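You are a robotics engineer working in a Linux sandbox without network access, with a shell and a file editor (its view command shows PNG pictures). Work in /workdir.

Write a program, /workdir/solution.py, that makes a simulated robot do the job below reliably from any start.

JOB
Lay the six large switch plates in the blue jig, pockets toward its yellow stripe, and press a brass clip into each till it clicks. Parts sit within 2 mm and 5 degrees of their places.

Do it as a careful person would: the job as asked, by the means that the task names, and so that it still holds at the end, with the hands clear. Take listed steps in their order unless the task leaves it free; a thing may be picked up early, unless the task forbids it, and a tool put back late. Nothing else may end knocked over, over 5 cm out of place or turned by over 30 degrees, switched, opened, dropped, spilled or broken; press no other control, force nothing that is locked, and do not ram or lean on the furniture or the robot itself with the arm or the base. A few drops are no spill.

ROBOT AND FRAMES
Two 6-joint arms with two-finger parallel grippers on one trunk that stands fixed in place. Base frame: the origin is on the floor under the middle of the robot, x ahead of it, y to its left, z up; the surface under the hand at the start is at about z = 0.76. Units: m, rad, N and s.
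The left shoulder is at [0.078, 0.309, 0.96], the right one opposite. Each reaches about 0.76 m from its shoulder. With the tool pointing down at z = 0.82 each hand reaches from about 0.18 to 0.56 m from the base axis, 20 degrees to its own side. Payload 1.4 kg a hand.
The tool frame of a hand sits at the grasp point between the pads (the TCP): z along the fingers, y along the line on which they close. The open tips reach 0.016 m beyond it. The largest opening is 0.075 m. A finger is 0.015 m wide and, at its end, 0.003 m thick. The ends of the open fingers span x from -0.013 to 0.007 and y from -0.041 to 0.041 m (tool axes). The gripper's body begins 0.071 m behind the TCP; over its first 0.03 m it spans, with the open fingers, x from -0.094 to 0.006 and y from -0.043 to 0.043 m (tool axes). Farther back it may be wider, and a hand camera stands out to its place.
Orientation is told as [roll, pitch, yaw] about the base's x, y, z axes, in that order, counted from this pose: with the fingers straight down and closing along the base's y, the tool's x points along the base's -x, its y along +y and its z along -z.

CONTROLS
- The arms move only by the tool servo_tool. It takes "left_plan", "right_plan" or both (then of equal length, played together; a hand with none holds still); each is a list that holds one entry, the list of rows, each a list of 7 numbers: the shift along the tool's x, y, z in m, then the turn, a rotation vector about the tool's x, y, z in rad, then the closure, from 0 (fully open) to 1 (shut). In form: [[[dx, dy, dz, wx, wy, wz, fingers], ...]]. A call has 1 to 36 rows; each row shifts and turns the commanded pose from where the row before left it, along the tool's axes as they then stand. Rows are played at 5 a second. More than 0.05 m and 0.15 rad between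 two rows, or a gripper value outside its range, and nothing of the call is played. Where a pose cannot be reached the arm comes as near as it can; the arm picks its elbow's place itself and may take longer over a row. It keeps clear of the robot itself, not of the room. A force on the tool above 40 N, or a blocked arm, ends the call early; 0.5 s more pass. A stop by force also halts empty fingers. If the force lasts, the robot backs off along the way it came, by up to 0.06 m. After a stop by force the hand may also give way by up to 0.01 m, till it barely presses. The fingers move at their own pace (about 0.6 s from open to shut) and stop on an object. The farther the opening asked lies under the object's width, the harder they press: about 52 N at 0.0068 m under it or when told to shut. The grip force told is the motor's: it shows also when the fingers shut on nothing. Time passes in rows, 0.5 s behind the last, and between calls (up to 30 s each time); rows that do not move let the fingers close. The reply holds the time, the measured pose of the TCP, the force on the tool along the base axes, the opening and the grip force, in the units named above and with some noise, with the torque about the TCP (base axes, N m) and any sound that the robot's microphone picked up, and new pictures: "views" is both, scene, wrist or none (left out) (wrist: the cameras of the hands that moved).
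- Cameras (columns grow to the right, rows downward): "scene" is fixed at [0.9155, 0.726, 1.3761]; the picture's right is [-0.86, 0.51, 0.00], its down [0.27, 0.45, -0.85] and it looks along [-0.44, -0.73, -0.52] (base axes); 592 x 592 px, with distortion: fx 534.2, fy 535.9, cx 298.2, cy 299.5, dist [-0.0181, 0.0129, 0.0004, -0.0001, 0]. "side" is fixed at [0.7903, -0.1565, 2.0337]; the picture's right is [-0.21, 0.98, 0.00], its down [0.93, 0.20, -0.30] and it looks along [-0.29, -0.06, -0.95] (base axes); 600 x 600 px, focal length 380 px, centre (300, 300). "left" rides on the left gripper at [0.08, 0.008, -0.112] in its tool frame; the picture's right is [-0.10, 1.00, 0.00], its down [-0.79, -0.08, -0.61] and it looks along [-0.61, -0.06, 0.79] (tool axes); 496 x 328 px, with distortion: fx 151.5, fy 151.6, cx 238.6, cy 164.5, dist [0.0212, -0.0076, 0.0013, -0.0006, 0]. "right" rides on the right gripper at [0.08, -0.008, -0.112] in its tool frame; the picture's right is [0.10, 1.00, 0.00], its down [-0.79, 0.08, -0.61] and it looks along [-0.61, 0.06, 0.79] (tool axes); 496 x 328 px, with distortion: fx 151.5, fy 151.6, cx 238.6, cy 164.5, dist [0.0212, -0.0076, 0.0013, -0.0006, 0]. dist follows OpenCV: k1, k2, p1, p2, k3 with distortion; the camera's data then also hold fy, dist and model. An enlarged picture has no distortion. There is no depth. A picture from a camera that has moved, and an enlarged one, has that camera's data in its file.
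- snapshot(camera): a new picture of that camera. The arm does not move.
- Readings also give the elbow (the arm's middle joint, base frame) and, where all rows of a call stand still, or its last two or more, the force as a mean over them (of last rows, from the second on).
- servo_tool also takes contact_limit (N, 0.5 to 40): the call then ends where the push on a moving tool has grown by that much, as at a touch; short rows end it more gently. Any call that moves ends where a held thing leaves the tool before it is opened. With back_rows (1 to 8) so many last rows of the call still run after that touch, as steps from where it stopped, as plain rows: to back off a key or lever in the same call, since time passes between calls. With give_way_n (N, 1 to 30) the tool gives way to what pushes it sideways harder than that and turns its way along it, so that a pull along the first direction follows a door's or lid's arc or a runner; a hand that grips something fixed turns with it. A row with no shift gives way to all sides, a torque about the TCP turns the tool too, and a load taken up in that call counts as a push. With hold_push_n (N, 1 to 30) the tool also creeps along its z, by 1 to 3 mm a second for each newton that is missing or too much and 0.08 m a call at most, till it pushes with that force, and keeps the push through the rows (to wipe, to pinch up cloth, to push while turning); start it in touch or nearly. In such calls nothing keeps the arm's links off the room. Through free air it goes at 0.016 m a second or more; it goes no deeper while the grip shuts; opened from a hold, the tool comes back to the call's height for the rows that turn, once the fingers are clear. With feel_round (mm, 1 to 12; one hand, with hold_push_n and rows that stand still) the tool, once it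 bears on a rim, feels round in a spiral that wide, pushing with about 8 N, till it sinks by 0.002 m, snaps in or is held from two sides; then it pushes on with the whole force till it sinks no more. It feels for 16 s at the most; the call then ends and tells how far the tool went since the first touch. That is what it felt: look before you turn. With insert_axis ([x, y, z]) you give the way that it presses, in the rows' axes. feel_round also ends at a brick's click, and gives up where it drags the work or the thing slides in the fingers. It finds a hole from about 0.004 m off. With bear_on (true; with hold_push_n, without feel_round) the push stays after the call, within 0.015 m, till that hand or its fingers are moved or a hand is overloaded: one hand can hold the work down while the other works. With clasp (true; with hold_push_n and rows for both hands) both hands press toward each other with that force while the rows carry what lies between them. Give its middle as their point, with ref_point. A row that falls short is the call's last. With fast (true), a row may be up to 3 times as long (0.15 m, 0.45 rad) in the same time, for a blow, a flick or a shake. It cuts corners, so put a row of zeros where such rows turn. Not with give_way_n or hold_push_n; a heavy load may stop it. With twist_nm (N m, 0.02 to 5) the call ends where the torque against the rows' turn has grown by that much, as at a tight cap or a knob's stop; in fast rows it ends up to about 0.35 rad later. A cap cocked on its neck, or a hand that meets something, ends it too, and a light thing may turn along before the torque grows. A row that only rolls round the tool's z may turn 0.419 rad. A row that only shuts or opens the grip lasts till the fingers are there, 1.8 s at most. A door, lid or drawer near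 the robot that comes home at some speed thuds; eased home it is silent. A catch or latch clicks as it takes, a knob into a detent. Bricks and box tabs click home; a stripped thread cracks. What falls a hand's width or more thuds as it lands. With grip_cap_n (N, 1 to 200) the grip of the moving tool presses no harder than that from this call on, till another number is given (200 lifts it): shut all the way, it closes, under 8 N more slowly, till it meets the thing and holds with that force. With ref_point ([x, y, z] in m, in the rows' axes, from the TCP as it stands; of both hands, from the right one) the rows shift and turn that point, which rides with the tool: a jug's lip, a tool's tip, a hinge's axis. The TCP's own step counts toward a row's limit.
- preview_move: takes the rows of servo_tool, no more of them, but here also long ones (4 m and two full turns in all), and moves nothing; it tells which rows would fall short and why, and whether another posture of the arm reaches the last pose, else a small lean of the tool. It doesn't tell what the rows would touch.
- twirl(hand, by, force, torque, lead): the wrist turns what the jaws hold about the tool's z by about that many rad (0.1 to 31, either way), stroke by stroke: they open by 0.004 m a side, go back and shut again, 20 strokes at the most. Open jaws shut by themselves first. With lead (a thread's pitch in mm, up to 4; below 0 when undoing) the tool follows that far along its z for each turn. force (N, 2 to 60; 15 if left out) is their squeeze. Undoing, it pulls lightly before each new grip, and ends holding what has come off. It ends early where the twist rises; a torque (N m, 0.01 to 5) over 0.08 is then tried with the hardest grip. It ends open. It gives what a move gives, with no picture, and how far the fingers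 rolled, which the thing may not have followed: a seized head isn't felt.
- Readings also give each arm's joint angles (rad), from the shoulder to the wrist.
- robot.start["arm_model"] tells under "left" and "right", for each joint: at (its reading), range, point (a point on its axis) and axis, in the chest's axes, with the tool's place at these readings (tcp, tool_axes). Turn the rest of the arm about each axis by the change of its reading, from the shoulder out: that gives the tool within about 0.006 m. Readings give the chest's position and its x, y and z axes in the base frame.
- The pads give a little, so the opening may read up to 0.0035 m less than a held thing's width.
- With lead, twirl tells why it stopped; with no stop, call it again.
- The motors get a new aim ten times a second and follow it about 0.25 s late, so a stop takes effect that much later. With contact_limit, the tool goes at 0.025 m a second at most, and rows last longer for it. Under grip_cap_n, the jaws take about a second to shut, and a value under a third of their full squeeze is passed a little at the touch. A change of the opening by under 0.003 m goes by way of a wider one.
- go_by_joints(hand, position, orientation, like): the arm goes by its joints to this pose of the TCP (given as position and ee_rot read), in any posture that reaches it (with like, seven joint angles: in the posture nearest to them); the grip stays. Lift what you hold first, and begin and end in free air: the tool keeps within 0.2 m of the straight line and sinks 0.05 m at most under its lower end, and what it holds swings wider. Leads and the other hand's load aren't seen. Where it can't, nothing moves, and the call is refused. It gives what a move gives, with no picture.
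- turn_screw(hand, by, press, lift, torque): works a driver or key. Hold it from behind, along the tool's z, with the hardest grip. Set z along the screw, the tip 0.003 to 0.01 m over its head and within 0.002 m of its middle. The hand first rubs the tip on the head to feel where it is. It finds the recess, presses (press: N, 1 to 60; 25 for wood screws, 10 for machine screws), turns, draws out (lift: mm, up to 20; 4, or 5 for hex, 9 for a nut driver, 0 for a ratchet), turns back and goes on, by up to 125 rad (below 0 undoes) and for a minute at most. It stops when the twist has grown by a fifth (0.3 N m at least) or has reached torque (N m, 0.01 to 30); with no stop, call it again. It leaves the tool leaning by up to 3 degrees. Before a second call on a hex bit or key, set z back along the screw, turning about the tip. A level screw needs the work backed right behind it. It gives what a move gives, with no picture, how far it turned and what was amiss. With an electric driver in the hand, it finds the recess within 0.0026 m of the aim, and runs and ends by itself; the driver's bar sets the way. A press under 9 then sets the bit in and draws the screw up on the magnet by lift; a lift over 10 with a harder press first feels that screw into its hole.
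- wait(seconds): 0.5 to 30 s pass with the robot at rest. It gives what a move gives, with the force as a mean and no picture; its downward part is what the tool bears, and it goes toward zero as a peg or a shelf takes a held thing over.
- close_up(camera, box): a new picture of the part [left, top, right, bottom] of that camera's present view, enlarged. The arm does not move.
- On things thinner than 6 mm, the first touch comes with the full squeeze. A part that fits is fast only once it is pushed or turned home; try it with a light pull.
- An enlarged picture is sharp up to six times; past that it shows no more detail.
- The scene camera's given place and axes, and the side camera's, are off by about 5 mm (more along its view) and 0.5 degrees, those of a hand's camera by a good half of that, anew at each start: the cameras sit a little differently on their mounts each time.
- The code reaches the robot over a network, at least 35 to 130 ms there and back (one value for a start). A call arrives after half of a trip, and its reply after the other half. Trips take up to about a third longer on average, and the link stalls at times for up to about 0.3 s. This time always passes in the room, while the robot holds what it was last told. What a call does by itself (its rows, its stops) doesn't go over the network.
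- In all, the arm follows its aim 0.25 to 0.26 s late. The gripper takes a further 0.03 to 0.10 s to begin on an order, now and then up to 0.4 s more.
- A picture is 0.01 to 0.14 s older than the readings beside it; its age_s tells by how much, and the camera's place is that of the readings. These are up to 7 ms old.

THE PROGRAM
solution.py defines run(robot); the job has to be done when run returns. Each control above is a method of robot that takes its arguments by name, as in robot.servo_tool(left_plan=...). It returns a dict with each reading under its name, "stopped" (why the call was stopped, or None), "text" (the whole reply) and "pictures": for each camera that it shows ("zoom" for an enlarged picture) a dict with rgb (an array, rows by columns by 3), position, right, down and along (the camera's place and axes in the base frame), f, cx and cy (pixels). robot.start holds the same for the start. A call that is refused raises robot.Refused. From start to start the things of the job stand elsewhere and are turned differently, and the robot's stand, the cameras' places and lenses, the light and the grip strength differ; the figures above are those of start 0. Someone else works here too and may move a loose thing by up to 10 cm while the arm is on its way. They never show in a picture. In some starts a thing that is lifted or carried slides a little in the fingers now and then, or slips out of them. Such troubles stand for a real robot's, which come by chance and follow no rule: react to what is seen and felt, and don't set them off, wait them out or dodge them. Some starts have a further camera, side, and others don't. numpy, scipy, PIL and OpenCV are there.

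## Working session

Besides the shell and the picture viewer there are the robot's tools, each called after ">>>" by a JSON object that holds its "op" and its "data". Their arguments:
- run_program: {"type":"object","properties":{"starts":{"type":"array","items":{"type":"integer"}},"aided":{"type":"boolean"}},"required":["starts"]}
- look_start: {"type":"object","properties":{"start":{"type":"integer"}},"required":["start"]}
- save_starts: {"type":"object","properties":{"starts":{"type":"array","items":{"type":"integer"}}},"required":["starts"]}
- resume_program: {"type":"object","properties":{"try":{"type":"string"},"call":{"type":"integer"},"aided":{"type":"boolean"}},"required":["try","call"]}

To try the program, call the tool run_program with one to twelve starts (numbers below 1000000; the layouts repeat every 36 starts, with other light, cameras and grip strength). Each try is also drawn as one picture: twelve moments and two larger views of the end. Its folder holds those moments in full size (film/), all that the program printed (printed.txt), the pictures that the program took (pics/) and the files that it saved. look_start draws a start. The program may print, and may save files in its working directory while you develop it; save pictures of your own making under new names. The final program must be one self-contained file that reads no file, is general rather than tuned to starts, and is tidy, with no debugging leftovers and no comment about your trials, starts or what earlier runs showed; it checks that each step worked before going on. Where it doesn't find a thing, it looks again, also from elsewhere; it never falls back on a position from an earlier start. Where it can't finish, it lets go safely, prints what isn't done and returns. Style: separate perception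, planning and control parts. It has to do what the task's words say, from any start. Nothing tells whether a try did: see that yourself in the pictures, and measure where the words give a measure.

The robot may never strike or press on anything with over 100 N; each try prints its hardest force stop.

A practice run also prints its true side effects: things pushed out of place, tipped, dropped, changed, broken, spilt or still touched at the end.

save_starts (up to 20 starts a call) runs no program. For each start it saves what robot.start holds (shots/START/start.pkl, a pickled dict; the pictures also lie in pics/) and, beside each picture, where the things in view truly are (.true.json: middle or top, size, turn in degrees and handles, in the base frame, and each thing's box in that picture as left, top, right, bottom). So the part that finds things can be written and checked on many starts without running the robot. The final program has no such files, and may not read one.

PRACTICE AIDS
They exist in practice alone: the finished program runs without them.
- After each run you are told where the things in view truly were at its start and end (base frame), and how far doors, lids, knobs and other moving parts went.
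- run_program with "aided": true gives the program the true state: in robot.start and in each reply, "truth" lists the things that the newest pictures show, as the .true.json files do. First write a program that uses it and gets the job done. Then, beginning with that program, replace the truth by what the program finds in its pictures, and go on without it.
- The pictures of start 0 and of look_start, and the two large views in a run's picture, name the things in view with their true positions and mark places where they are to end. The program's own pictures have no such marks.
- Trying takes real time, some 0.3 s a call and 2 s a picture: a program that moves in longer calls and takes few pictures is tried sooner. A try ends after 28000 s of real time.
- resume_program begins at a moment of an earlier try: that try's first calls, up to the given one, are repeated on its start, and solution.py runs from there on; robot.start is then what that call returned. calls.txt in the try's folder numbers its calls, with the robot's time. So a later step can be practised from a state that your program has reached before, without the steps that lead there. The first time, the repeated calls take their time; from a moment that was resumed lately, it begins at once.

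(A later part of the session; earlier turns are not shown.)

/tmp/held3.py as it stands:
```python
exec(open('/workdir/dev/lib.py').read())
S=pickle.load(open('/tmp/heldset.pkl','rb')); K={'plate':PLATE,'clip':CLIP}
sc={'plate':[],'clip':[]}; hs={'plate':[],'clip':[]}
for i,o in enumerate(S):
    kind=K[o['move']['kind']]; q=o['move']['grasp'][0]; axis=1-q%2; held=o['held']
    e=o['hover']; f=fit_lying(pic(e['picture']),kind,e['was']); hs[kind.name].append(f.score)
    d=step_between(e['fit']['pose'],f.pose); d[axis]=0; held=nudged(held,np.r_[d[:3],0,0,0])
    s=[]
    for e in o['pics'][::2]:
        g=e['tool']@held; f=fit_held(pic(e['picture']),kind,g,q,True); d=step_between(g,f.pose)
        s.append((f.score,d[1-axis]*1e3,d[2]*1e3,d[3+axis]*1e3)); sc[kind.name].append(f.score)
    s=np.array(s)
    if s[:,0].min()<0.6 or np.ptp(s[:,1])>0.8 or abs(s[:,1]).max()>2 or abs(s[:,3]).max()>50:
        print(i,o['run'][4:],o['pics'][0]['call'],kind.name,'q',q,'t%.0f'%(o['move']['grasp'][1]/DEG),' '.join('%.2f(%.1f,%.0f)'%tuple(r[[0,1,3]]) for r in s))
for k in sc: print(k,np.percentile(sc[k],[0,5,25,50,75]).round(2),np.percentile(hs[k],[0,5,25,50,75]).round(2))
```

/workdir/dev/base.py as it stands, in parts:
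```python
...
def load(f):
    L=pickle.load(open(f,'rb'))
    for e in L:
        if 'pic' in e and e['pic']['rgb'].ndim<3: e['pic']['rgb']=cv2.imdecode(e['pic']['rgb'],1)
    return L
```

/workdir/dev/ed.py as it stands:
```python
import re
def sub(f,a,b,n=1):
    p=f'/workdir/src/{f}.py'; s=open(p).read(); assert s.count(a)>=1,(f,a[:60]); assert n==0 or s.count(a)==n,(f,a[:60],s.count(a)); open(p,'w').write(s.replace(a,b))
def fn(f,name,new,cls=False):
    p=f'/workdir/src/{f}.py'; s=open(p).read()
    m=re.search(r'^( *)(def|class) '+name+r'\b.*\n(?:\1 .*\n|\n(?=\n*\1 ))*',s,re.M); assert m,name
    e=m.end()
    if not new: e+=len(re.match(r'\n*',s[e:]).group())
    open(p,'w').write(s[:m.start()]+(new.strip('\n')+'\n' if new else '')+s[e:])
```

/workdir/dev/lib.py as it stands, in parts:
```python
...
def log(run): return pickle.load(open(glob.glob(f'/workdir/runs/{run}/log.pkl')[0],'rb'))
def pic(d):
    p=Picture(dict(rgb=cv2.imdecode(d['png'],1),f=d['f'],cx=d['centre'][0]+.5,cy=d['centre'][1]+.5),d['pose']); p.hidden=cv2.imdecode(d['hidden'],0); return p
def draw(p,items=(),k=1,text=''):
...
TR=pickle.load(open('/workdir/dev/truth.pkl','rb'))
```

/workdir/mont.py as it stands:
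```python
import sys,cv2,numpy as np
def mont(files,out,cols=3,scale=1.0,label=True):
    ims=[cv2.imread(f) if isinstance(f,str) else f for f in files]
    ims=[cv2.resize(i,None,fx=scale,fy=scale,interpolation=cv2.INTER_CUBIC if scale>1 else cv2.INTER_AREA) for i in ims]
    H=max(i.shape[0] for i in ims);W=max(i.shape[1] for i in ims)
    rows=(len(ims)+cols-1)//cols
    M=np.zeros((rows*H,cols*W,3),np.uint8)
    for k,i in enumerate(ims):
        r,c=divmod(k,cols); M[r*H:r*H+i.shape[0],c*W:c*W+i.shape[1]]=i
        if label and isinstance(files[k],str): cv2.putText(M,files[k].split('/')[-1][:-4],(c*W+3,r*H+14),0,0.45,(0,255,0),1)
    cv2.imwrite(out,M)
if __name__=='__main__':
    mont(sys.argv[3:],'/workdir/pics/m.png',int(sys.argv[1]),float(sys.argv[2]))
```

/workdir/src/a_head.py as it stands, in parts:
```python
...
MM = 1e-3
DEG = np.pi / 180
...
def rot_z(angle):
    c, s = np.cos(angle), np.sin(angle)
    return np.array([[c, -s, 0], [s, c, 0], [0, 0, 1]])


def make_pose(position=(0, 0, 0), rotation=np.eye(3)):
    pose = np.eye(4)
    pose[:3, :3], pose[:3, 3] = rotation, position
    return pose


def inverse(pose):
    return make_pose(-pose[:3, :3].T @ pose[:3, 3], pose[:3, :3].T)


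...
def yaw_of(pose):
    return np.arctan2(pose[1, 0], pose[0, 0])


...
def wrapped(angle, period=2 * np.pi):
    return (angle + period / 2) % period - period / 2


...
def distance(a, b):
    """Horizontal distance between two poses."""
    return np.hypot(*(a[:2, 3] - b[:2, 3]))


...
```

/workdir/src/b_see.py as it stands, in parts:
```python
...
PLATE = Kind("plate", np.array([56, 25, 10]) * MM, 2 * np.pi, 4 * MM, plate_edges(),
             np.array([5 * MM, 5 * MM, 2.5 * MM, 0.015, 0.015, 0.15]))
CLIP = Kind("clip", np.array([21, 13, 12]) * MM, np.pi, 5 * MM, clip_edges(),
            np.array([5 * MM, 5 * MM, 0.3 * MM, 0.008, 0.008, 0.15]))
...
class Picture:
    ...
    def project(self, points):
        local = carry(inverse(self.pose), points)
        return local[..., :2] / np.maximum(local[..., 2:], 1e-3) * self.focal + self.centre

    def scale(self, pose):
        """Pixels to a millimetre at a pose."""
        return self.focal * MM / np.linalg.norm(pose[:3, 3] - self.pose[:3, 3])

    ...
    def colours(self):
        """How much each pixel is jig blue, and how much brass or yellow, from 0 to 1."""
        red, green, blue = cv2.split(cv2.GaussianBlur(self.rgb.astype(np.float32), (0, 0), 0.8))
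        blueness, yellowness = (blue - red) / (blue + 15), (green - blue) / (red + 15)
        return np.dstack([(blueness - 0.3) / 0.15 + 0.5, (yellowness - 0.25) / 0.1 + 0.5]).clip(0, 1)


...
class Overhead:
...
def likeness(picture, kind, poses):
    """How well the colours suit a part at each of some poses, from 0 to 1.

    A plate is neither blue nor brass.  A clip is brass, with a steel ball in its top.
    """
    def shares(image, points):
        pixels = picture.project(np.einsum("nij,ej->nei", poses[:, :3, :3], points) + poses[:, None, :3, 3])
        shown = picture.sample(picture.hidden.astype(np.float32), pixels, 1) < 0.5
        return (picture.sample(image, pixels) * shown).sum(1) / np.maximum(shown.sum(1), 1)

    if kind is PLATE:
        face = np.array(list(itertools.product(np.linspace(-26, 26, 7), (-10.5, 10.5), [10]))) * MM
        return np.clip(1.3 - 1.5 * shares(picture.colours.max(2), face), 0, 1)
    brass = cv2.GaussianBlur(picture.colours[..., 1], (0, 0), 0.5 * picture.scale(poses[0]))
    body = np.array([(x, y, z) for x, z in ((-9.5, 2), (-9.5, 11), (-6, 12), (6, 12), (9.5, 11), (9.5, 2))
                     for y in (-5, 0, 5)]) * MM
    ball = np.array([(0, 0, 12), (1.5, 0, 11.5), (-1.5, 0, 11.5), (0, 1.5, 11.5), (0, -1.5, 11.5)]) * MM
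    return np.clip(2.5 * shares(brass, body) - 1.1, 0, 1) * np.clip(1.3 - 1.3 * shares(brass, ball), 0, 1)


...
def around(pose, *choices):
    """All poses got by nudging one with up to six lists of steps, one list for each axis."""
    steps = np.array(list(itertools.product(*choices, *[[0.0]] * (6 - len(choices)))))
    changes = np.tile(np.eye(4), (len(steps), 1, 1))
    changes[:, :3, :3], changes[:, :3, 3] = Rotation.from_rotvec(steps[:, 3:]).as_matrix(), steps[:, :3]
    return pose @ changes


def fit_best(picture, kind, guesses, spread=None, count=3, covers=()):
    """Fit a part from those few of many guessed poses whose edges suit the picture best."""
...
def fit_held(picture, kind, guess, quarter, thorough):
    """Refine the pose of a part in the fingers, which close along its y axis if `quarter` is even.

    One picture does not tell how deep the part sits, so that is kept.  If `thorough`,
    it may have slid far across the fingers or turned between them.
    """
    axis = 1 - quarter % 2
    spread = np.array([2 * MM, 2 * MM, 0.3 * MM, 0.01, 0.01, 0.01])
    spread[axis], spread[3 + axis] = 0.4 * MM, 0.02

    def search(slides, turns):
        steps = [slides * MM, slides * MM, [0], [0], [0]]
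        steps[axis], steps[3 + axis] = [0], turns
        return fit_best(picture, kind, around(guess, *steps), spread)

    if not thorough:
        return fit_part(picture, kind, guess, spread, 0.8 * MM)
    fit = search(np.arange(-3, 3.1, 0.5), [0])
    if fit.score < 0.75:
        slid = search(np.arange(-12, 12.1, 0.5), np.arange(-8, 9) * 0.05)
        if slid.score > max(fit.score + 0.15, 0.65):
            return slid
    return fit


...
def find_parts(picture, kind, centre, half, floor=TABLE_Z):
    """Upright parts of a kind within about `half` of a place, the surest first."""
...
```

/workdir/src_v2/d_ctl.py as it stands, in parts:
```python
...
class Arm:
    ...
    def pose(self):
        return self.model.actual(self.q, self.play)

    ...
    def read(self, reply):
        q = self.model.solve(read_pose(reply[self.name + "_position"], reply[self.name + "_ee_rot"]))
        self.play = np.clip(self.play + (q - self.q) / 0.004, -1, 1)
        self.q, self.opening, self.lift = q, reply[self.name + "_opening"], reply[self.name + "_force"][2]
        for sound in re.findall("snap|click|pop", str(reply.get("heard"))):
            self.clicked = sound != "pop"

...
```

View /workdir/pics/m.png

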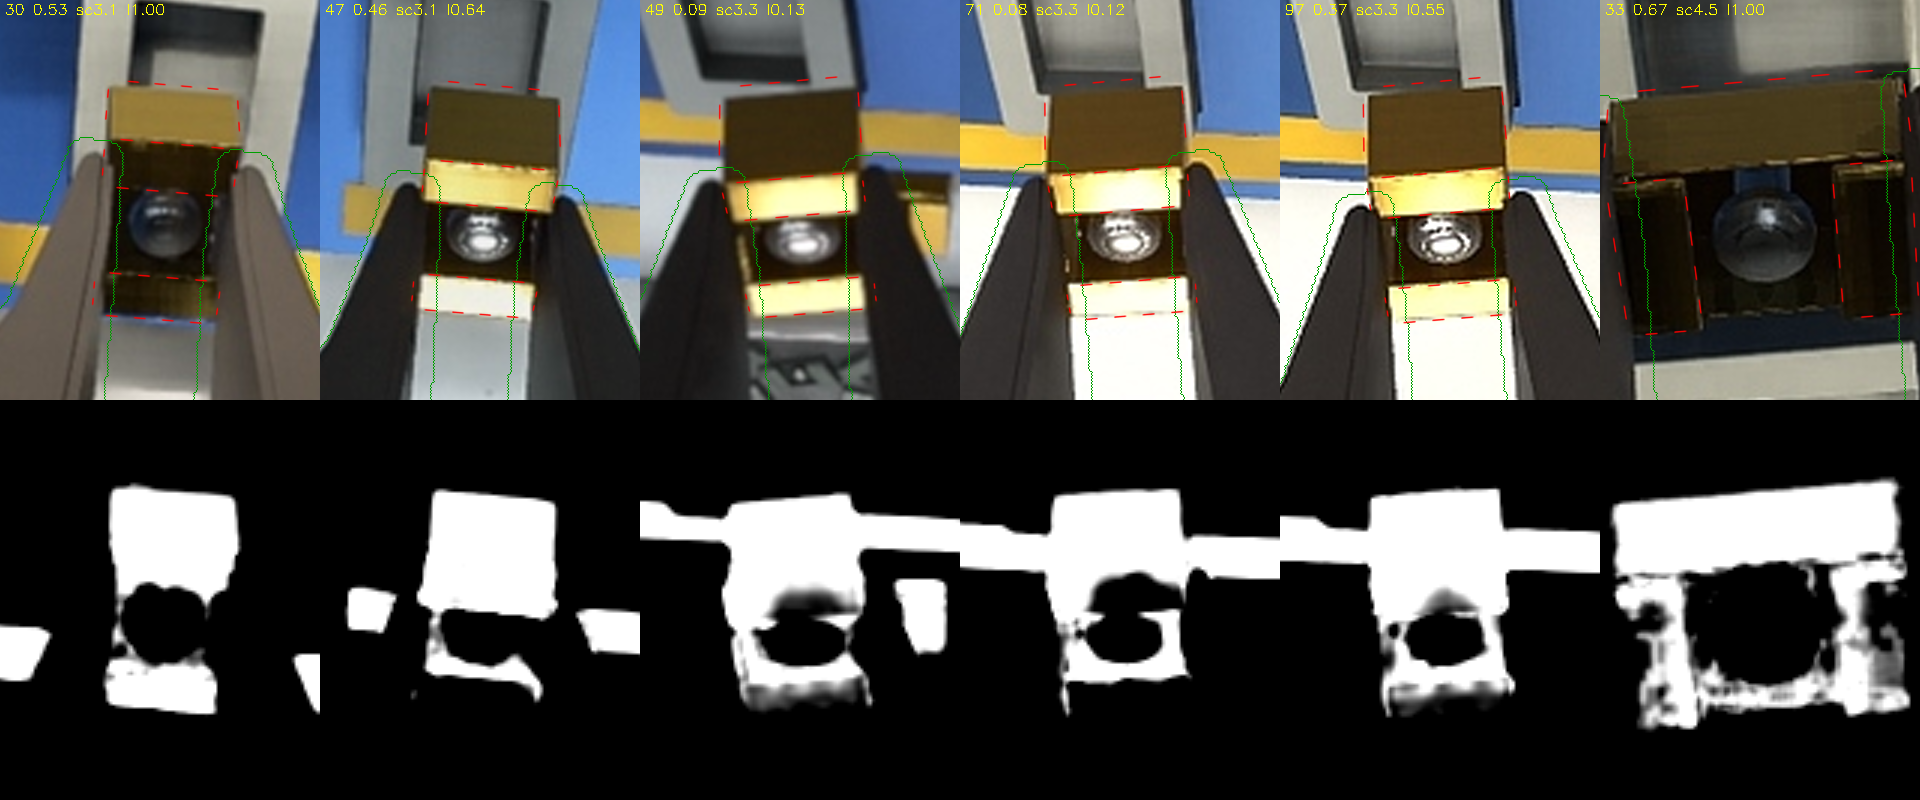

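```bash
cd /workdir && cat > /tmp/e2.py <<'E'
exec(open('/workdir/dev/ed.py').read())
sub('b_see','''    body = np.array([(x, y, z)''','''    brightness = picture.rgb.max(2)
    perhaps_brass = np.maximum(picture.colours[..., 1], (brightness > 245) | (brightness < 32))
    body = np.array([(x, y, z)''')
sub('b_see','shares(brass, body) - 1.1','shares(perhaps_brass, body) - 1.1')
sub('b_see','slid.score > max(fit.score + 0.15, 0.65)','slid.score > max(fit.score + 0.2, 0.7)')
E
python3 /tmp/e2.py; python3 /tmp/held3.py | grep clip; cat > dev/det3.py <<'E'
exec(open('/workdir/dev/lib.py').read())
JT=pickle.load(open('dev/jigtrue.pkl','rb'))
ims=[]; st={}
for run in sys.argv[1:]:
    L=log(run); s=int(run.split('start')[1])%36; e=[e for e in L if e['tag']=='cal'][0]; J=e['jig']
    W=J@inverse(make_pose((*JT[s],0.772))); cnt={}
    for e in L:
        if e['tag']=='move': break
        if e['tag']=='examine':
            p=pic(e['picture']); out=[]; bad=0
            for kind,nm in((PLATE,'large'),(CLIP,'brass')):
                tr=[W@make_pose((*t['centre'][:2],0.76),rot_z(t['yaw']*DEG)) for t in TR[s] if nm in t['name']]
                F=find_parts(p,kind,e['point'],0.14); D=st.setdefault(kind.name,dict(tp=[],fp=[],z=[]))
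                for i in range(6): cnt.setdefault((nm,i),0)
                for f in F:
                    i=min(range(6),key=lambda i:distance(tr[i],f.pose)); k=tr[i]; ok=distance(k,f.pose)<0.012 and abs(wrapped(yaw_of(f.pose)-yaw_of(k),kind.period))<0.15
                    D['tp' if ok else 'fp'].append(round(f.score,2)); cnt[nm,i]+=ok
                    if not ok: out.append((kind.edges,f.pose)); bad=1
            if bad: ims.append(draw(p,out))
    print(run,[int(v) for v in cnt.values()])
for k,D in st.items(): print(k,len(D['tp']),np.percentile(D['tp'],[0,10,50]),'fp',len(D['fp']),np.array(sorted(D['fp'])[-12:]).tolist())
if ims: mont(ims[:9],'pics/m.png',3,1)
E
(python3 dev/det3.py 017_start{0,1,2,7} > /tmp/a.txt & python3 dev/det3.py 017_start{8,14,25,30} > /tmp/b.txt; wait); cat /tmp/a.txt /tmp/b.txt
```

```text
6 start0 397 clip q 0 t0 0.75(0.2,-0) 0.54(0.2,-1)
7 start0 427 clip q 0 t6 0.00(-0.7,-2) 0.00(-3.6,0) 0.00(3.9,-2) 0.00(-3.6,-1)
8 start0 506 clip q 0 t9 0.67(-0.1,-7) 0.68(-0.1,-8) 0.70(-0.1,-7) 0.56(0.6,-4) 0.50(0.6,3)
19 start1 444 clip q 0 t0 0.79(-0.2,-8) 0.27(-1.6,5)
28 start14 356 clip q 2 t0 0.78(2.0,-4) 0.61(2.4,-5) 0.83(1.7,4) 0.67(1.7,3) 0.78(1.8,3)
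30 start14 460 clip q 0 t0 0.61(-1.2,3) 0.61(-1.2,-1) 0.67(-1.1,1) 0.59(-0.5,-2) 0.67(-1.5,-3)
34 start14 624 clip q 3 t0 0.85(2.7,6) 0.92(2.7,5)
49 start2 604 clip q 2 t18 0.50(0.8,-4) 0.69(0.9,-10) 0.62(0.9,-8) 0.71(1.1,-8) 0.56(1.0,-4)
59 start25 501 clip q 0 t0 0.93(-3.2,355)
60 start25 526 clip q 0 t0 0.69(0.5,-3) 0.29(0.1,2)
71 start30 538 clip q 2 t15 0.69(-1.1,2) 0.69(-1.2,3) 0.62(-1.1,0) 0.59(-0.8,0) 0.73(-2.2,6)
97 start8 486 clip q 0 t15 0.78(-1.2,11) 0.74(-0.8,1) 0.83(-0.8,1) 0.82(1.2,-105) 0.61(-0.9,4)
clip [0.   0.5  0.69 0.78 0.86] [0.64 0.76 0.85 0.89 0.93]
017_start0 [1, 2, 2, 1, 2, 1, 2, 3, 2, 2, 2, 4]
017_start1 [4, 3, 2, 2, 2, 1, 1, 1, 2, 2, 2, 3]
017_start2 [2, 2, 1, 1, 2, 2, 3, 2, 2, 2, 1, 1]
017_start7 [2, 2, 2, 2, 1, 2, 1, 2, 1, 2, 1, 2]
plate 44 [0.8   0.873 0.96 ] fp 7 [0.71, 0.71, 0.71, 0.72, 0.73, 0.74, 0.78]
clip 46 [0.71  0.765 0.93 ] fp 0 []
017_start8 [1, 2, 1, 2, 1, 2, 4, 1, 2, 3, 2, 2]
017_start14 [1, 2, 2, 2, 1, 2, 3, 1, 2, 2, 4, 3]
017_start25 [2, 3, 1, 1, 1, 3, 3, 2, 3, 1, 2, 3]
017_start30 [1, 3, 2, 1, 2, 1, 0, 2, 0, 3, 2, 3]
plate 40 [0.71  0.828 0.93 ] fp 3 [0.7, 0.72, 0.8]
clip 53 [0.74 0.83 0.9 ] fp 0 []
```

```bash
cd /workdir && python3 dev/det3.py 017_start{0,1,2,7,30} | tail -2
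```

```text
plate 54 [0.8   0.88  0.955] fp 7 [0.71, 0.71, 0.71, 0.72, 0.73, 0.74, 0.78]
clip 56 [0.71  0.785 0.92 ] fp 0 []
```

View /workdir/pics/m.png

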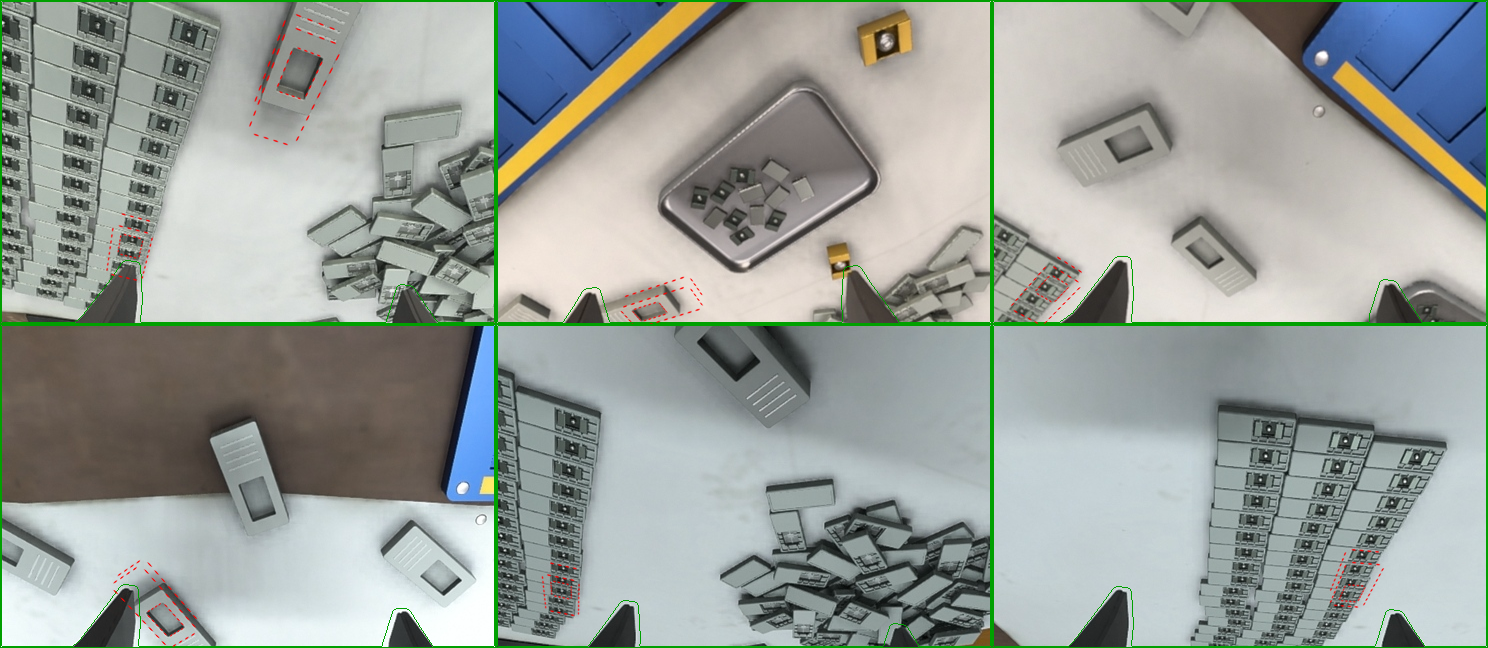

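```bash
cd /workdir && cat > /tmp/m2.py <<'E'
exec(open('/workdir/dev/lib.py').read())
JT=pickle.load(open('dev/jigtrue.pkl','rb')); s=30; L=log('017_start30'); J=[e for e in L if e['tag']=='cal'][0]['jig']; W=J@inverse(make_pose((*JT[s],0.772)))
tr=[W@make_pose((*t['centre'][:2],0.76),rot_z(t['yaw']*DEG)) for t in TR[s] if 'brass' in t['name']]; ims=[]
for i in (0,2):
  print(tr[i][:3,3])
  for e in L:
    if e['tag']=='move': break
    if e['tag']=='examine':
        p=pic(e['picture']); c=p.project(tr[i][None,:3,3])[0]
        if 0<c[0]<496 and 0<c[1]<328:
            st=np.arange(-9,10)*MM; f=fit_best(p,CLIP,around(tr[i],st,st)); print(i,e['call'],c.round(),'%.2f %.2f'%(f.score,f.seen),likeness(p,CLIP,f.pose[None]),'sc %.1f'%p.scale(f.pose),'d',(f.pose[:2,3]-e['point'][:2]).round(2)); ims.append(draw(p,[(CLIP.edges,f.pose)]))
mont(ims[:6],'pics/m.png',3,1)
E
python3 /tmp/m2.py
```

```text
[0.274 0.18  0.76 ]
0 95 [334.  26.] 0.66 1.00 [1.] sc 1.8 d [-0.01  0.07]
[0.616 0.322 0.76 ]
2 107 [160. 222.] 0.90 1.00 [0.959] sc 1.6 d [ 0.04 -0.05]
2 109 [493. 169.] 0.90 0.24 [1.] sc 1.5 d [0.04 0.13]
2 117 [146.  13.] 1.00 0.53 [1.] sc 2.0 d [-0.08 -0.04]
```

View /workdir/pics/m.png

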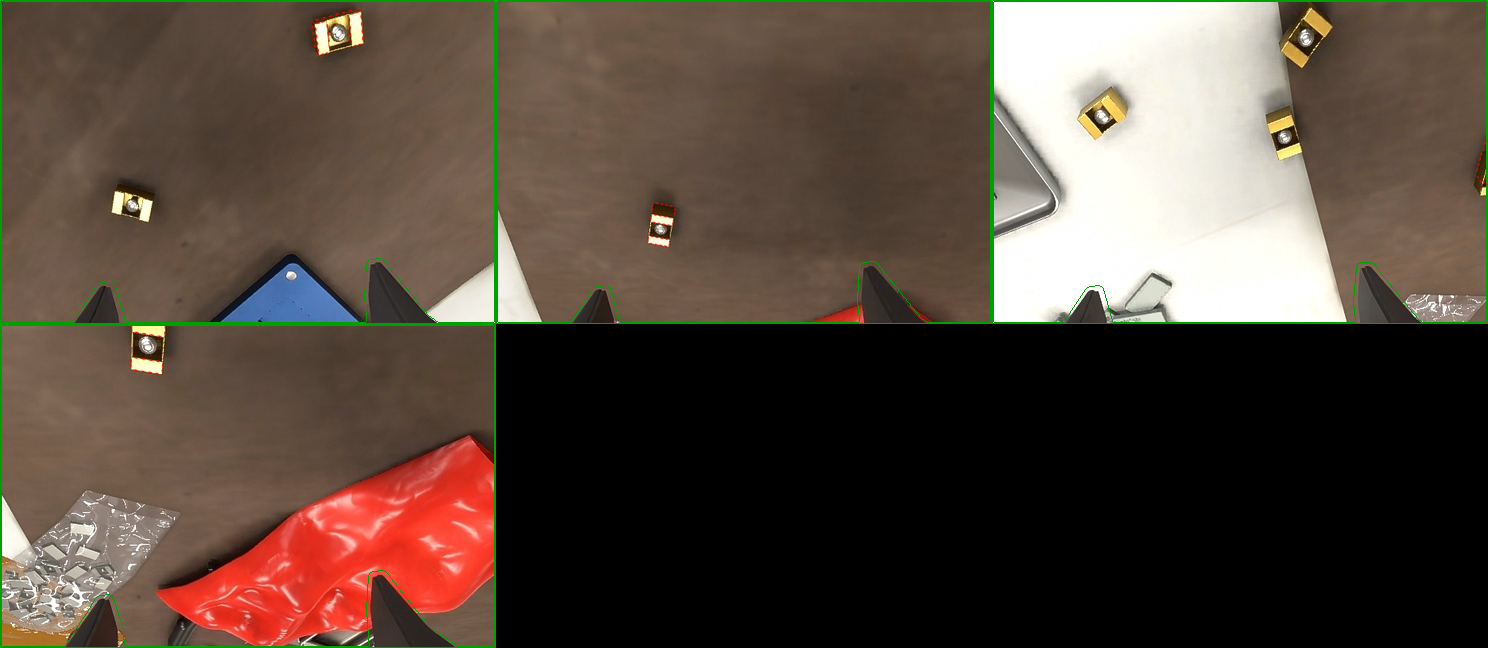

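```bash
cd /workdir && ls && wc -l src/*.py && cat src/a_head.py
```

```text
build.py
dev
kin0.py
mont.py
pics
runs
shots
solution.py
src
src_v1
src_v2
start0
  200 src/a_head.py
  523 src/b_see.py
  309 src/c_plan.py
  146 src/d_ctl.py
  403 src/e_job.py
   22 src/x1.py
   71 src/x2.py
   18 src/x3.py
   21 src/x4.py
   36 src/z_debug.py
 1749 total
"""Lay six switch plates in the blue jig and click a brass clip into each.

The file has five parts: geometry and the arm model, perception, planning,
control of one arm, and the job itself.  Poses are 4 x 4 matrices in the base
frame.  A part's frame has its origin in the middle of its foot and x along its
length (on a plate: toward the pocket).  The jig's frame has its origin in the
middle of its top face and x toward the stripe.
"""
import itertools
import re
from dataclasses import dataclass, field
from functools import cached_property

import cv2
import numpy as np
from scipy import fft
from scipy.optimize import least_squares, linear_sum_assignment
from scipy.spatial.transform import Rotation

MM = 1e-3
DEG = np.pi / 180
TABLE_Z = 0.76


class Setback(Exception):
    """A step did not work; the job looks again and carries on."""


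# ======================================================================
# Geometry and the arm model
# ======================================================================

def rot_x(angle):
    c, s = np.cos(angle), np.sin(angle)
    return np.array([[1, 0, 0], [0, c, -s], [0, s, c]])


def rot_y(angle):
    c, s = np.cos(angle), np.sin(angle)
    return np.array([[c, 0, s], [0, 1, 0], [-s, 0, c]])


def rot_z(angle):
    c, s = np.cos(angle), np.sin(angle)
    return np.array([[c, -s, 0], [s, c, 0], [0, 0, 1]])


def make_pose(position=(0, 0, 0), rotation=np.eye(3)):
    pose = np.eye(4)
    pose[:3, :3], pose[:3, 3] = rotation, position
    return pose


def inverse(pose):
    return make_pose(-pose[:3, :3].T @ pose[:3, 3], pose[:3, :3].T)


def carry(pose, points):
    """Points given in the frame `pose`, expressed in its parent frame."""
    return np.asarray(points, float) @ pose[:3, :3].T + pose[:3, 3]


def nudged(pose, step):
    """The pose after a shift and a turn (six numbers) along its own axes."""
    step = np.asarray(step, float)
    return pose @ make_pose(step[:3], Rotation.from_rotvec(step[3:]).as_matrix())


def step_between(a, b):
    """The six numbers that nudge pose a into pose b."""
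    change = inverse(a) @ b
    return np.r_[change[:3, 3], Rotation.from_matrix(change[:3, :3]).as_rotvec()]


def raised(pose, height):
    return make_pose((0, 0, height)) @ pose


def yaw_of(pose):
    return np.arctan2(pose[1, 0], pose[0, 0])


def lean_of(pose):
    return np.arccos(np.clip(pose[2, 2], -1, 1))


def wrapped(angle, period=2 * np.pi):
    return (angle + period / 2) % period - period / 2


def levelled(pose, like, period):
    """The pose set upright and turned by whole periods to face most nearly as `like` does."""
    return make_pose(pose[:3, 3], rot_z(yaw_of(like) + wrapped(yaw_of(pose) - yaw_of(like), period)))


def distance(a, b):
    """Horizontal distance between two poses."""
    return np.hypot(*(a[:2, 3] - b[:2, 3]))


def box_corners(half_x, half_y, bottom, top):
    return np.array(list(itertools.product((-half_x, half_x), (-half_y, half_y), (bottom, top))))


POINTING_DOWN = np.diag([-1.0, 1.0, -1.0])
TIP_Z = 16 * MM
TIP_FRONT, TIP_BACK = 7 * MM, -4.5 * MM
FULL_OPENING = 75 * MM

# Sections of a finger along the tool's z: (z, thickness, x of its back edge).
FINGER_SECTIONS = np.array([(16, 3, -4.5), (8, 4, -13), (-12, 7, -30), (-48, 24, -65), (-72, 26, -90)]) * MM


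def hand_rotation(yaw, tilt=0.0, roll=0.0):
    """Tool axes for a hand that faces `yaw` and whose fingers lean forward by `tilt`."""
    return rot_z(yaw) @ rot_y(-tilt) @ rot_x(roll) @ POINTING_DOWN


class ArmModel:
    """Kinematics of one arm.

    The joints are base, shoulder, elbow, wrist pitch, wrist roll and spin; at
    zero the upper arm is upright and the tool points down.  `nominal` is the
    pose that the motors report, `actual` the one that calibration expects.
    """

    RADIAL, UPPER, FORE, WRIST = 0.02, 0.264, np.array([0.245, 0, 0.06]), 0.074
    TOOL = np.array([-0.044, 0, -0.1663])
    LOWER_LIMITS = np.array([-2.0, -1.0, -1.04, -2.6, -1.4, -1.98])
    UPPER_LIMITS = np.array([2.0, 1.95, 1.2, -0.09, 1.4, 1.98])

    # Errors: joint offsets, camera mount, sag per unit of load, backlash, and the base's place.
    TYPICAL = np.r_[np.zeros(12), 0, 0.012, 0.005, 0.17, 0.16, 0,
                    -0.003, -0.001, -0.0003, -0.0007, -0.002, -0.0013, np.zeros(3)]
    SPREAD = np.r_[0.008, 0.02, 0.02, 0.05, 0.04, 0.04, [3 * MM] * 3, [0.005] * 3,
                   1e-4, 0.004, 0.006, 0.03, 0.05, 1e-4, [0.001] * 6, 10 * MM, 10 * MM, 5 * MM]

    def __init__(self, side, mount):
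        self.side = side
        self.base = np.array([0.06, 0.3 * side, 0.96])
        self.stated_mount = mount
        self.errors = self.TYPICAL.copy()

    @property
    def mount(self):
        """The camera's pose in the tool frame."""
        return nudged(self.stated_mount, self.errors[6:12])

    def nominal(self, q):
        turn = rot_z(q[0])
        place = self.base + turn @ (self.RADIAL, 0, 0)
        for angle, link in zip(q[1:4], ((0, 0, self.UPPER), self.FORE, (0, 0, -self.WRIST))):
            turn = turn @ rot_y(angle)
            place = place + turn @ link
        turn = turn @ rot_x(q[4]) @ rot_z(q[5])
        return make_pose(place + turn @ self.TOOL, turn @ POINTING_DOWN)

    def solve(self, pose):
        """Joints with this nominal pose; beyond reach, those of the stretched arm."""
        turn = pose[:3, :3] @ POINTING_DOWN
        wrist = pose[:3, 3] - turn @ self.TOOL - self.base
        base = np.arctan2(wrist[1], wrist[0])
        hand = rot_z(-base) @ turn
        pitch = np.arctan2(hand[0, 2], hand[2, 2])
        out = np.hypot(wrist[0], wrist[1]) - self.RADIAL + self.WRIST * np.sin(pitch)
        up = wrist[2] + self.WRIST * np.cos(pitch)
        a, b = self.UPPER, np.linalg.norm(self.FORE)
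        bend = np.arccos(np.clip((out ** 2 + up ** 2 - a ** 2 - b ** 2) / (2 * a * b), -1, 1))
        shoulder = np.arctan2(out, up) - np.arctan2(b * np.sin(bend), a + b * np.cos(bend))
        elbow = bend - np.arctan2(self.FORE[0], self.FORE[2])
        return np.array([base, shoulder, elbow, pitch - shoulder - elbow,
                         -np.arcsin(hand[1, 2]), np.arctan2(hand[1, 0], hand[1, 1])])

    def loads(self, q):
        """Rough gravity torque on each joint, in kg m."""
        pitch = rot_y(q[1] + q[2] + q[3])
        hand = pitch @ rot_x(q[4]) @ rot_z(q[5]) @ (-0.005, 0, -0.05)
        wrist = hand[0] - self.WRIST * pitch[0, 2]
        fore = 2 * (rot_y(q[1] + q[2]) @ self.FORE)[0] + wrist
        return np.array([0, 3 * self.UPPER * np.sin(q[1]) + fore, fore, wrist, -hand[1] * pitch[2, 2], 0])

    def deviation(self, q, play):
        return self.errors[:6] + self.errors[12:18] * self.loads(q) + self.errors[18:24] * play

    def actual(self, q, play=0.0):
        """`play` tells for each joint which way it moved last, from -1 to 1."""
        return make_pose(self.errors[24:]) @ self.nominal(q + self.deviation(q, play))

    def motors(self, pose, play=0.0):
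        """Motor angles that put the tool at this actual pose."""
        true = self.solve(make_pose(-self.errors[24:]) @ pose)
        return true - self.deviation(true - self.deviation(true, play), play)

    def slack(self, pose):
        """How far (rad) the tightest joint is inside its limits; below 0 if out of reach."""
        q = self.motors(pose)
        return np.minimum(q - self.LOWER_LIMITS, self.UPPER_LIMITS - q).min()

    def bearing(self, point):
        return np.arctan2(point[1] - self.base[1], point[0] - self.base[0])
```

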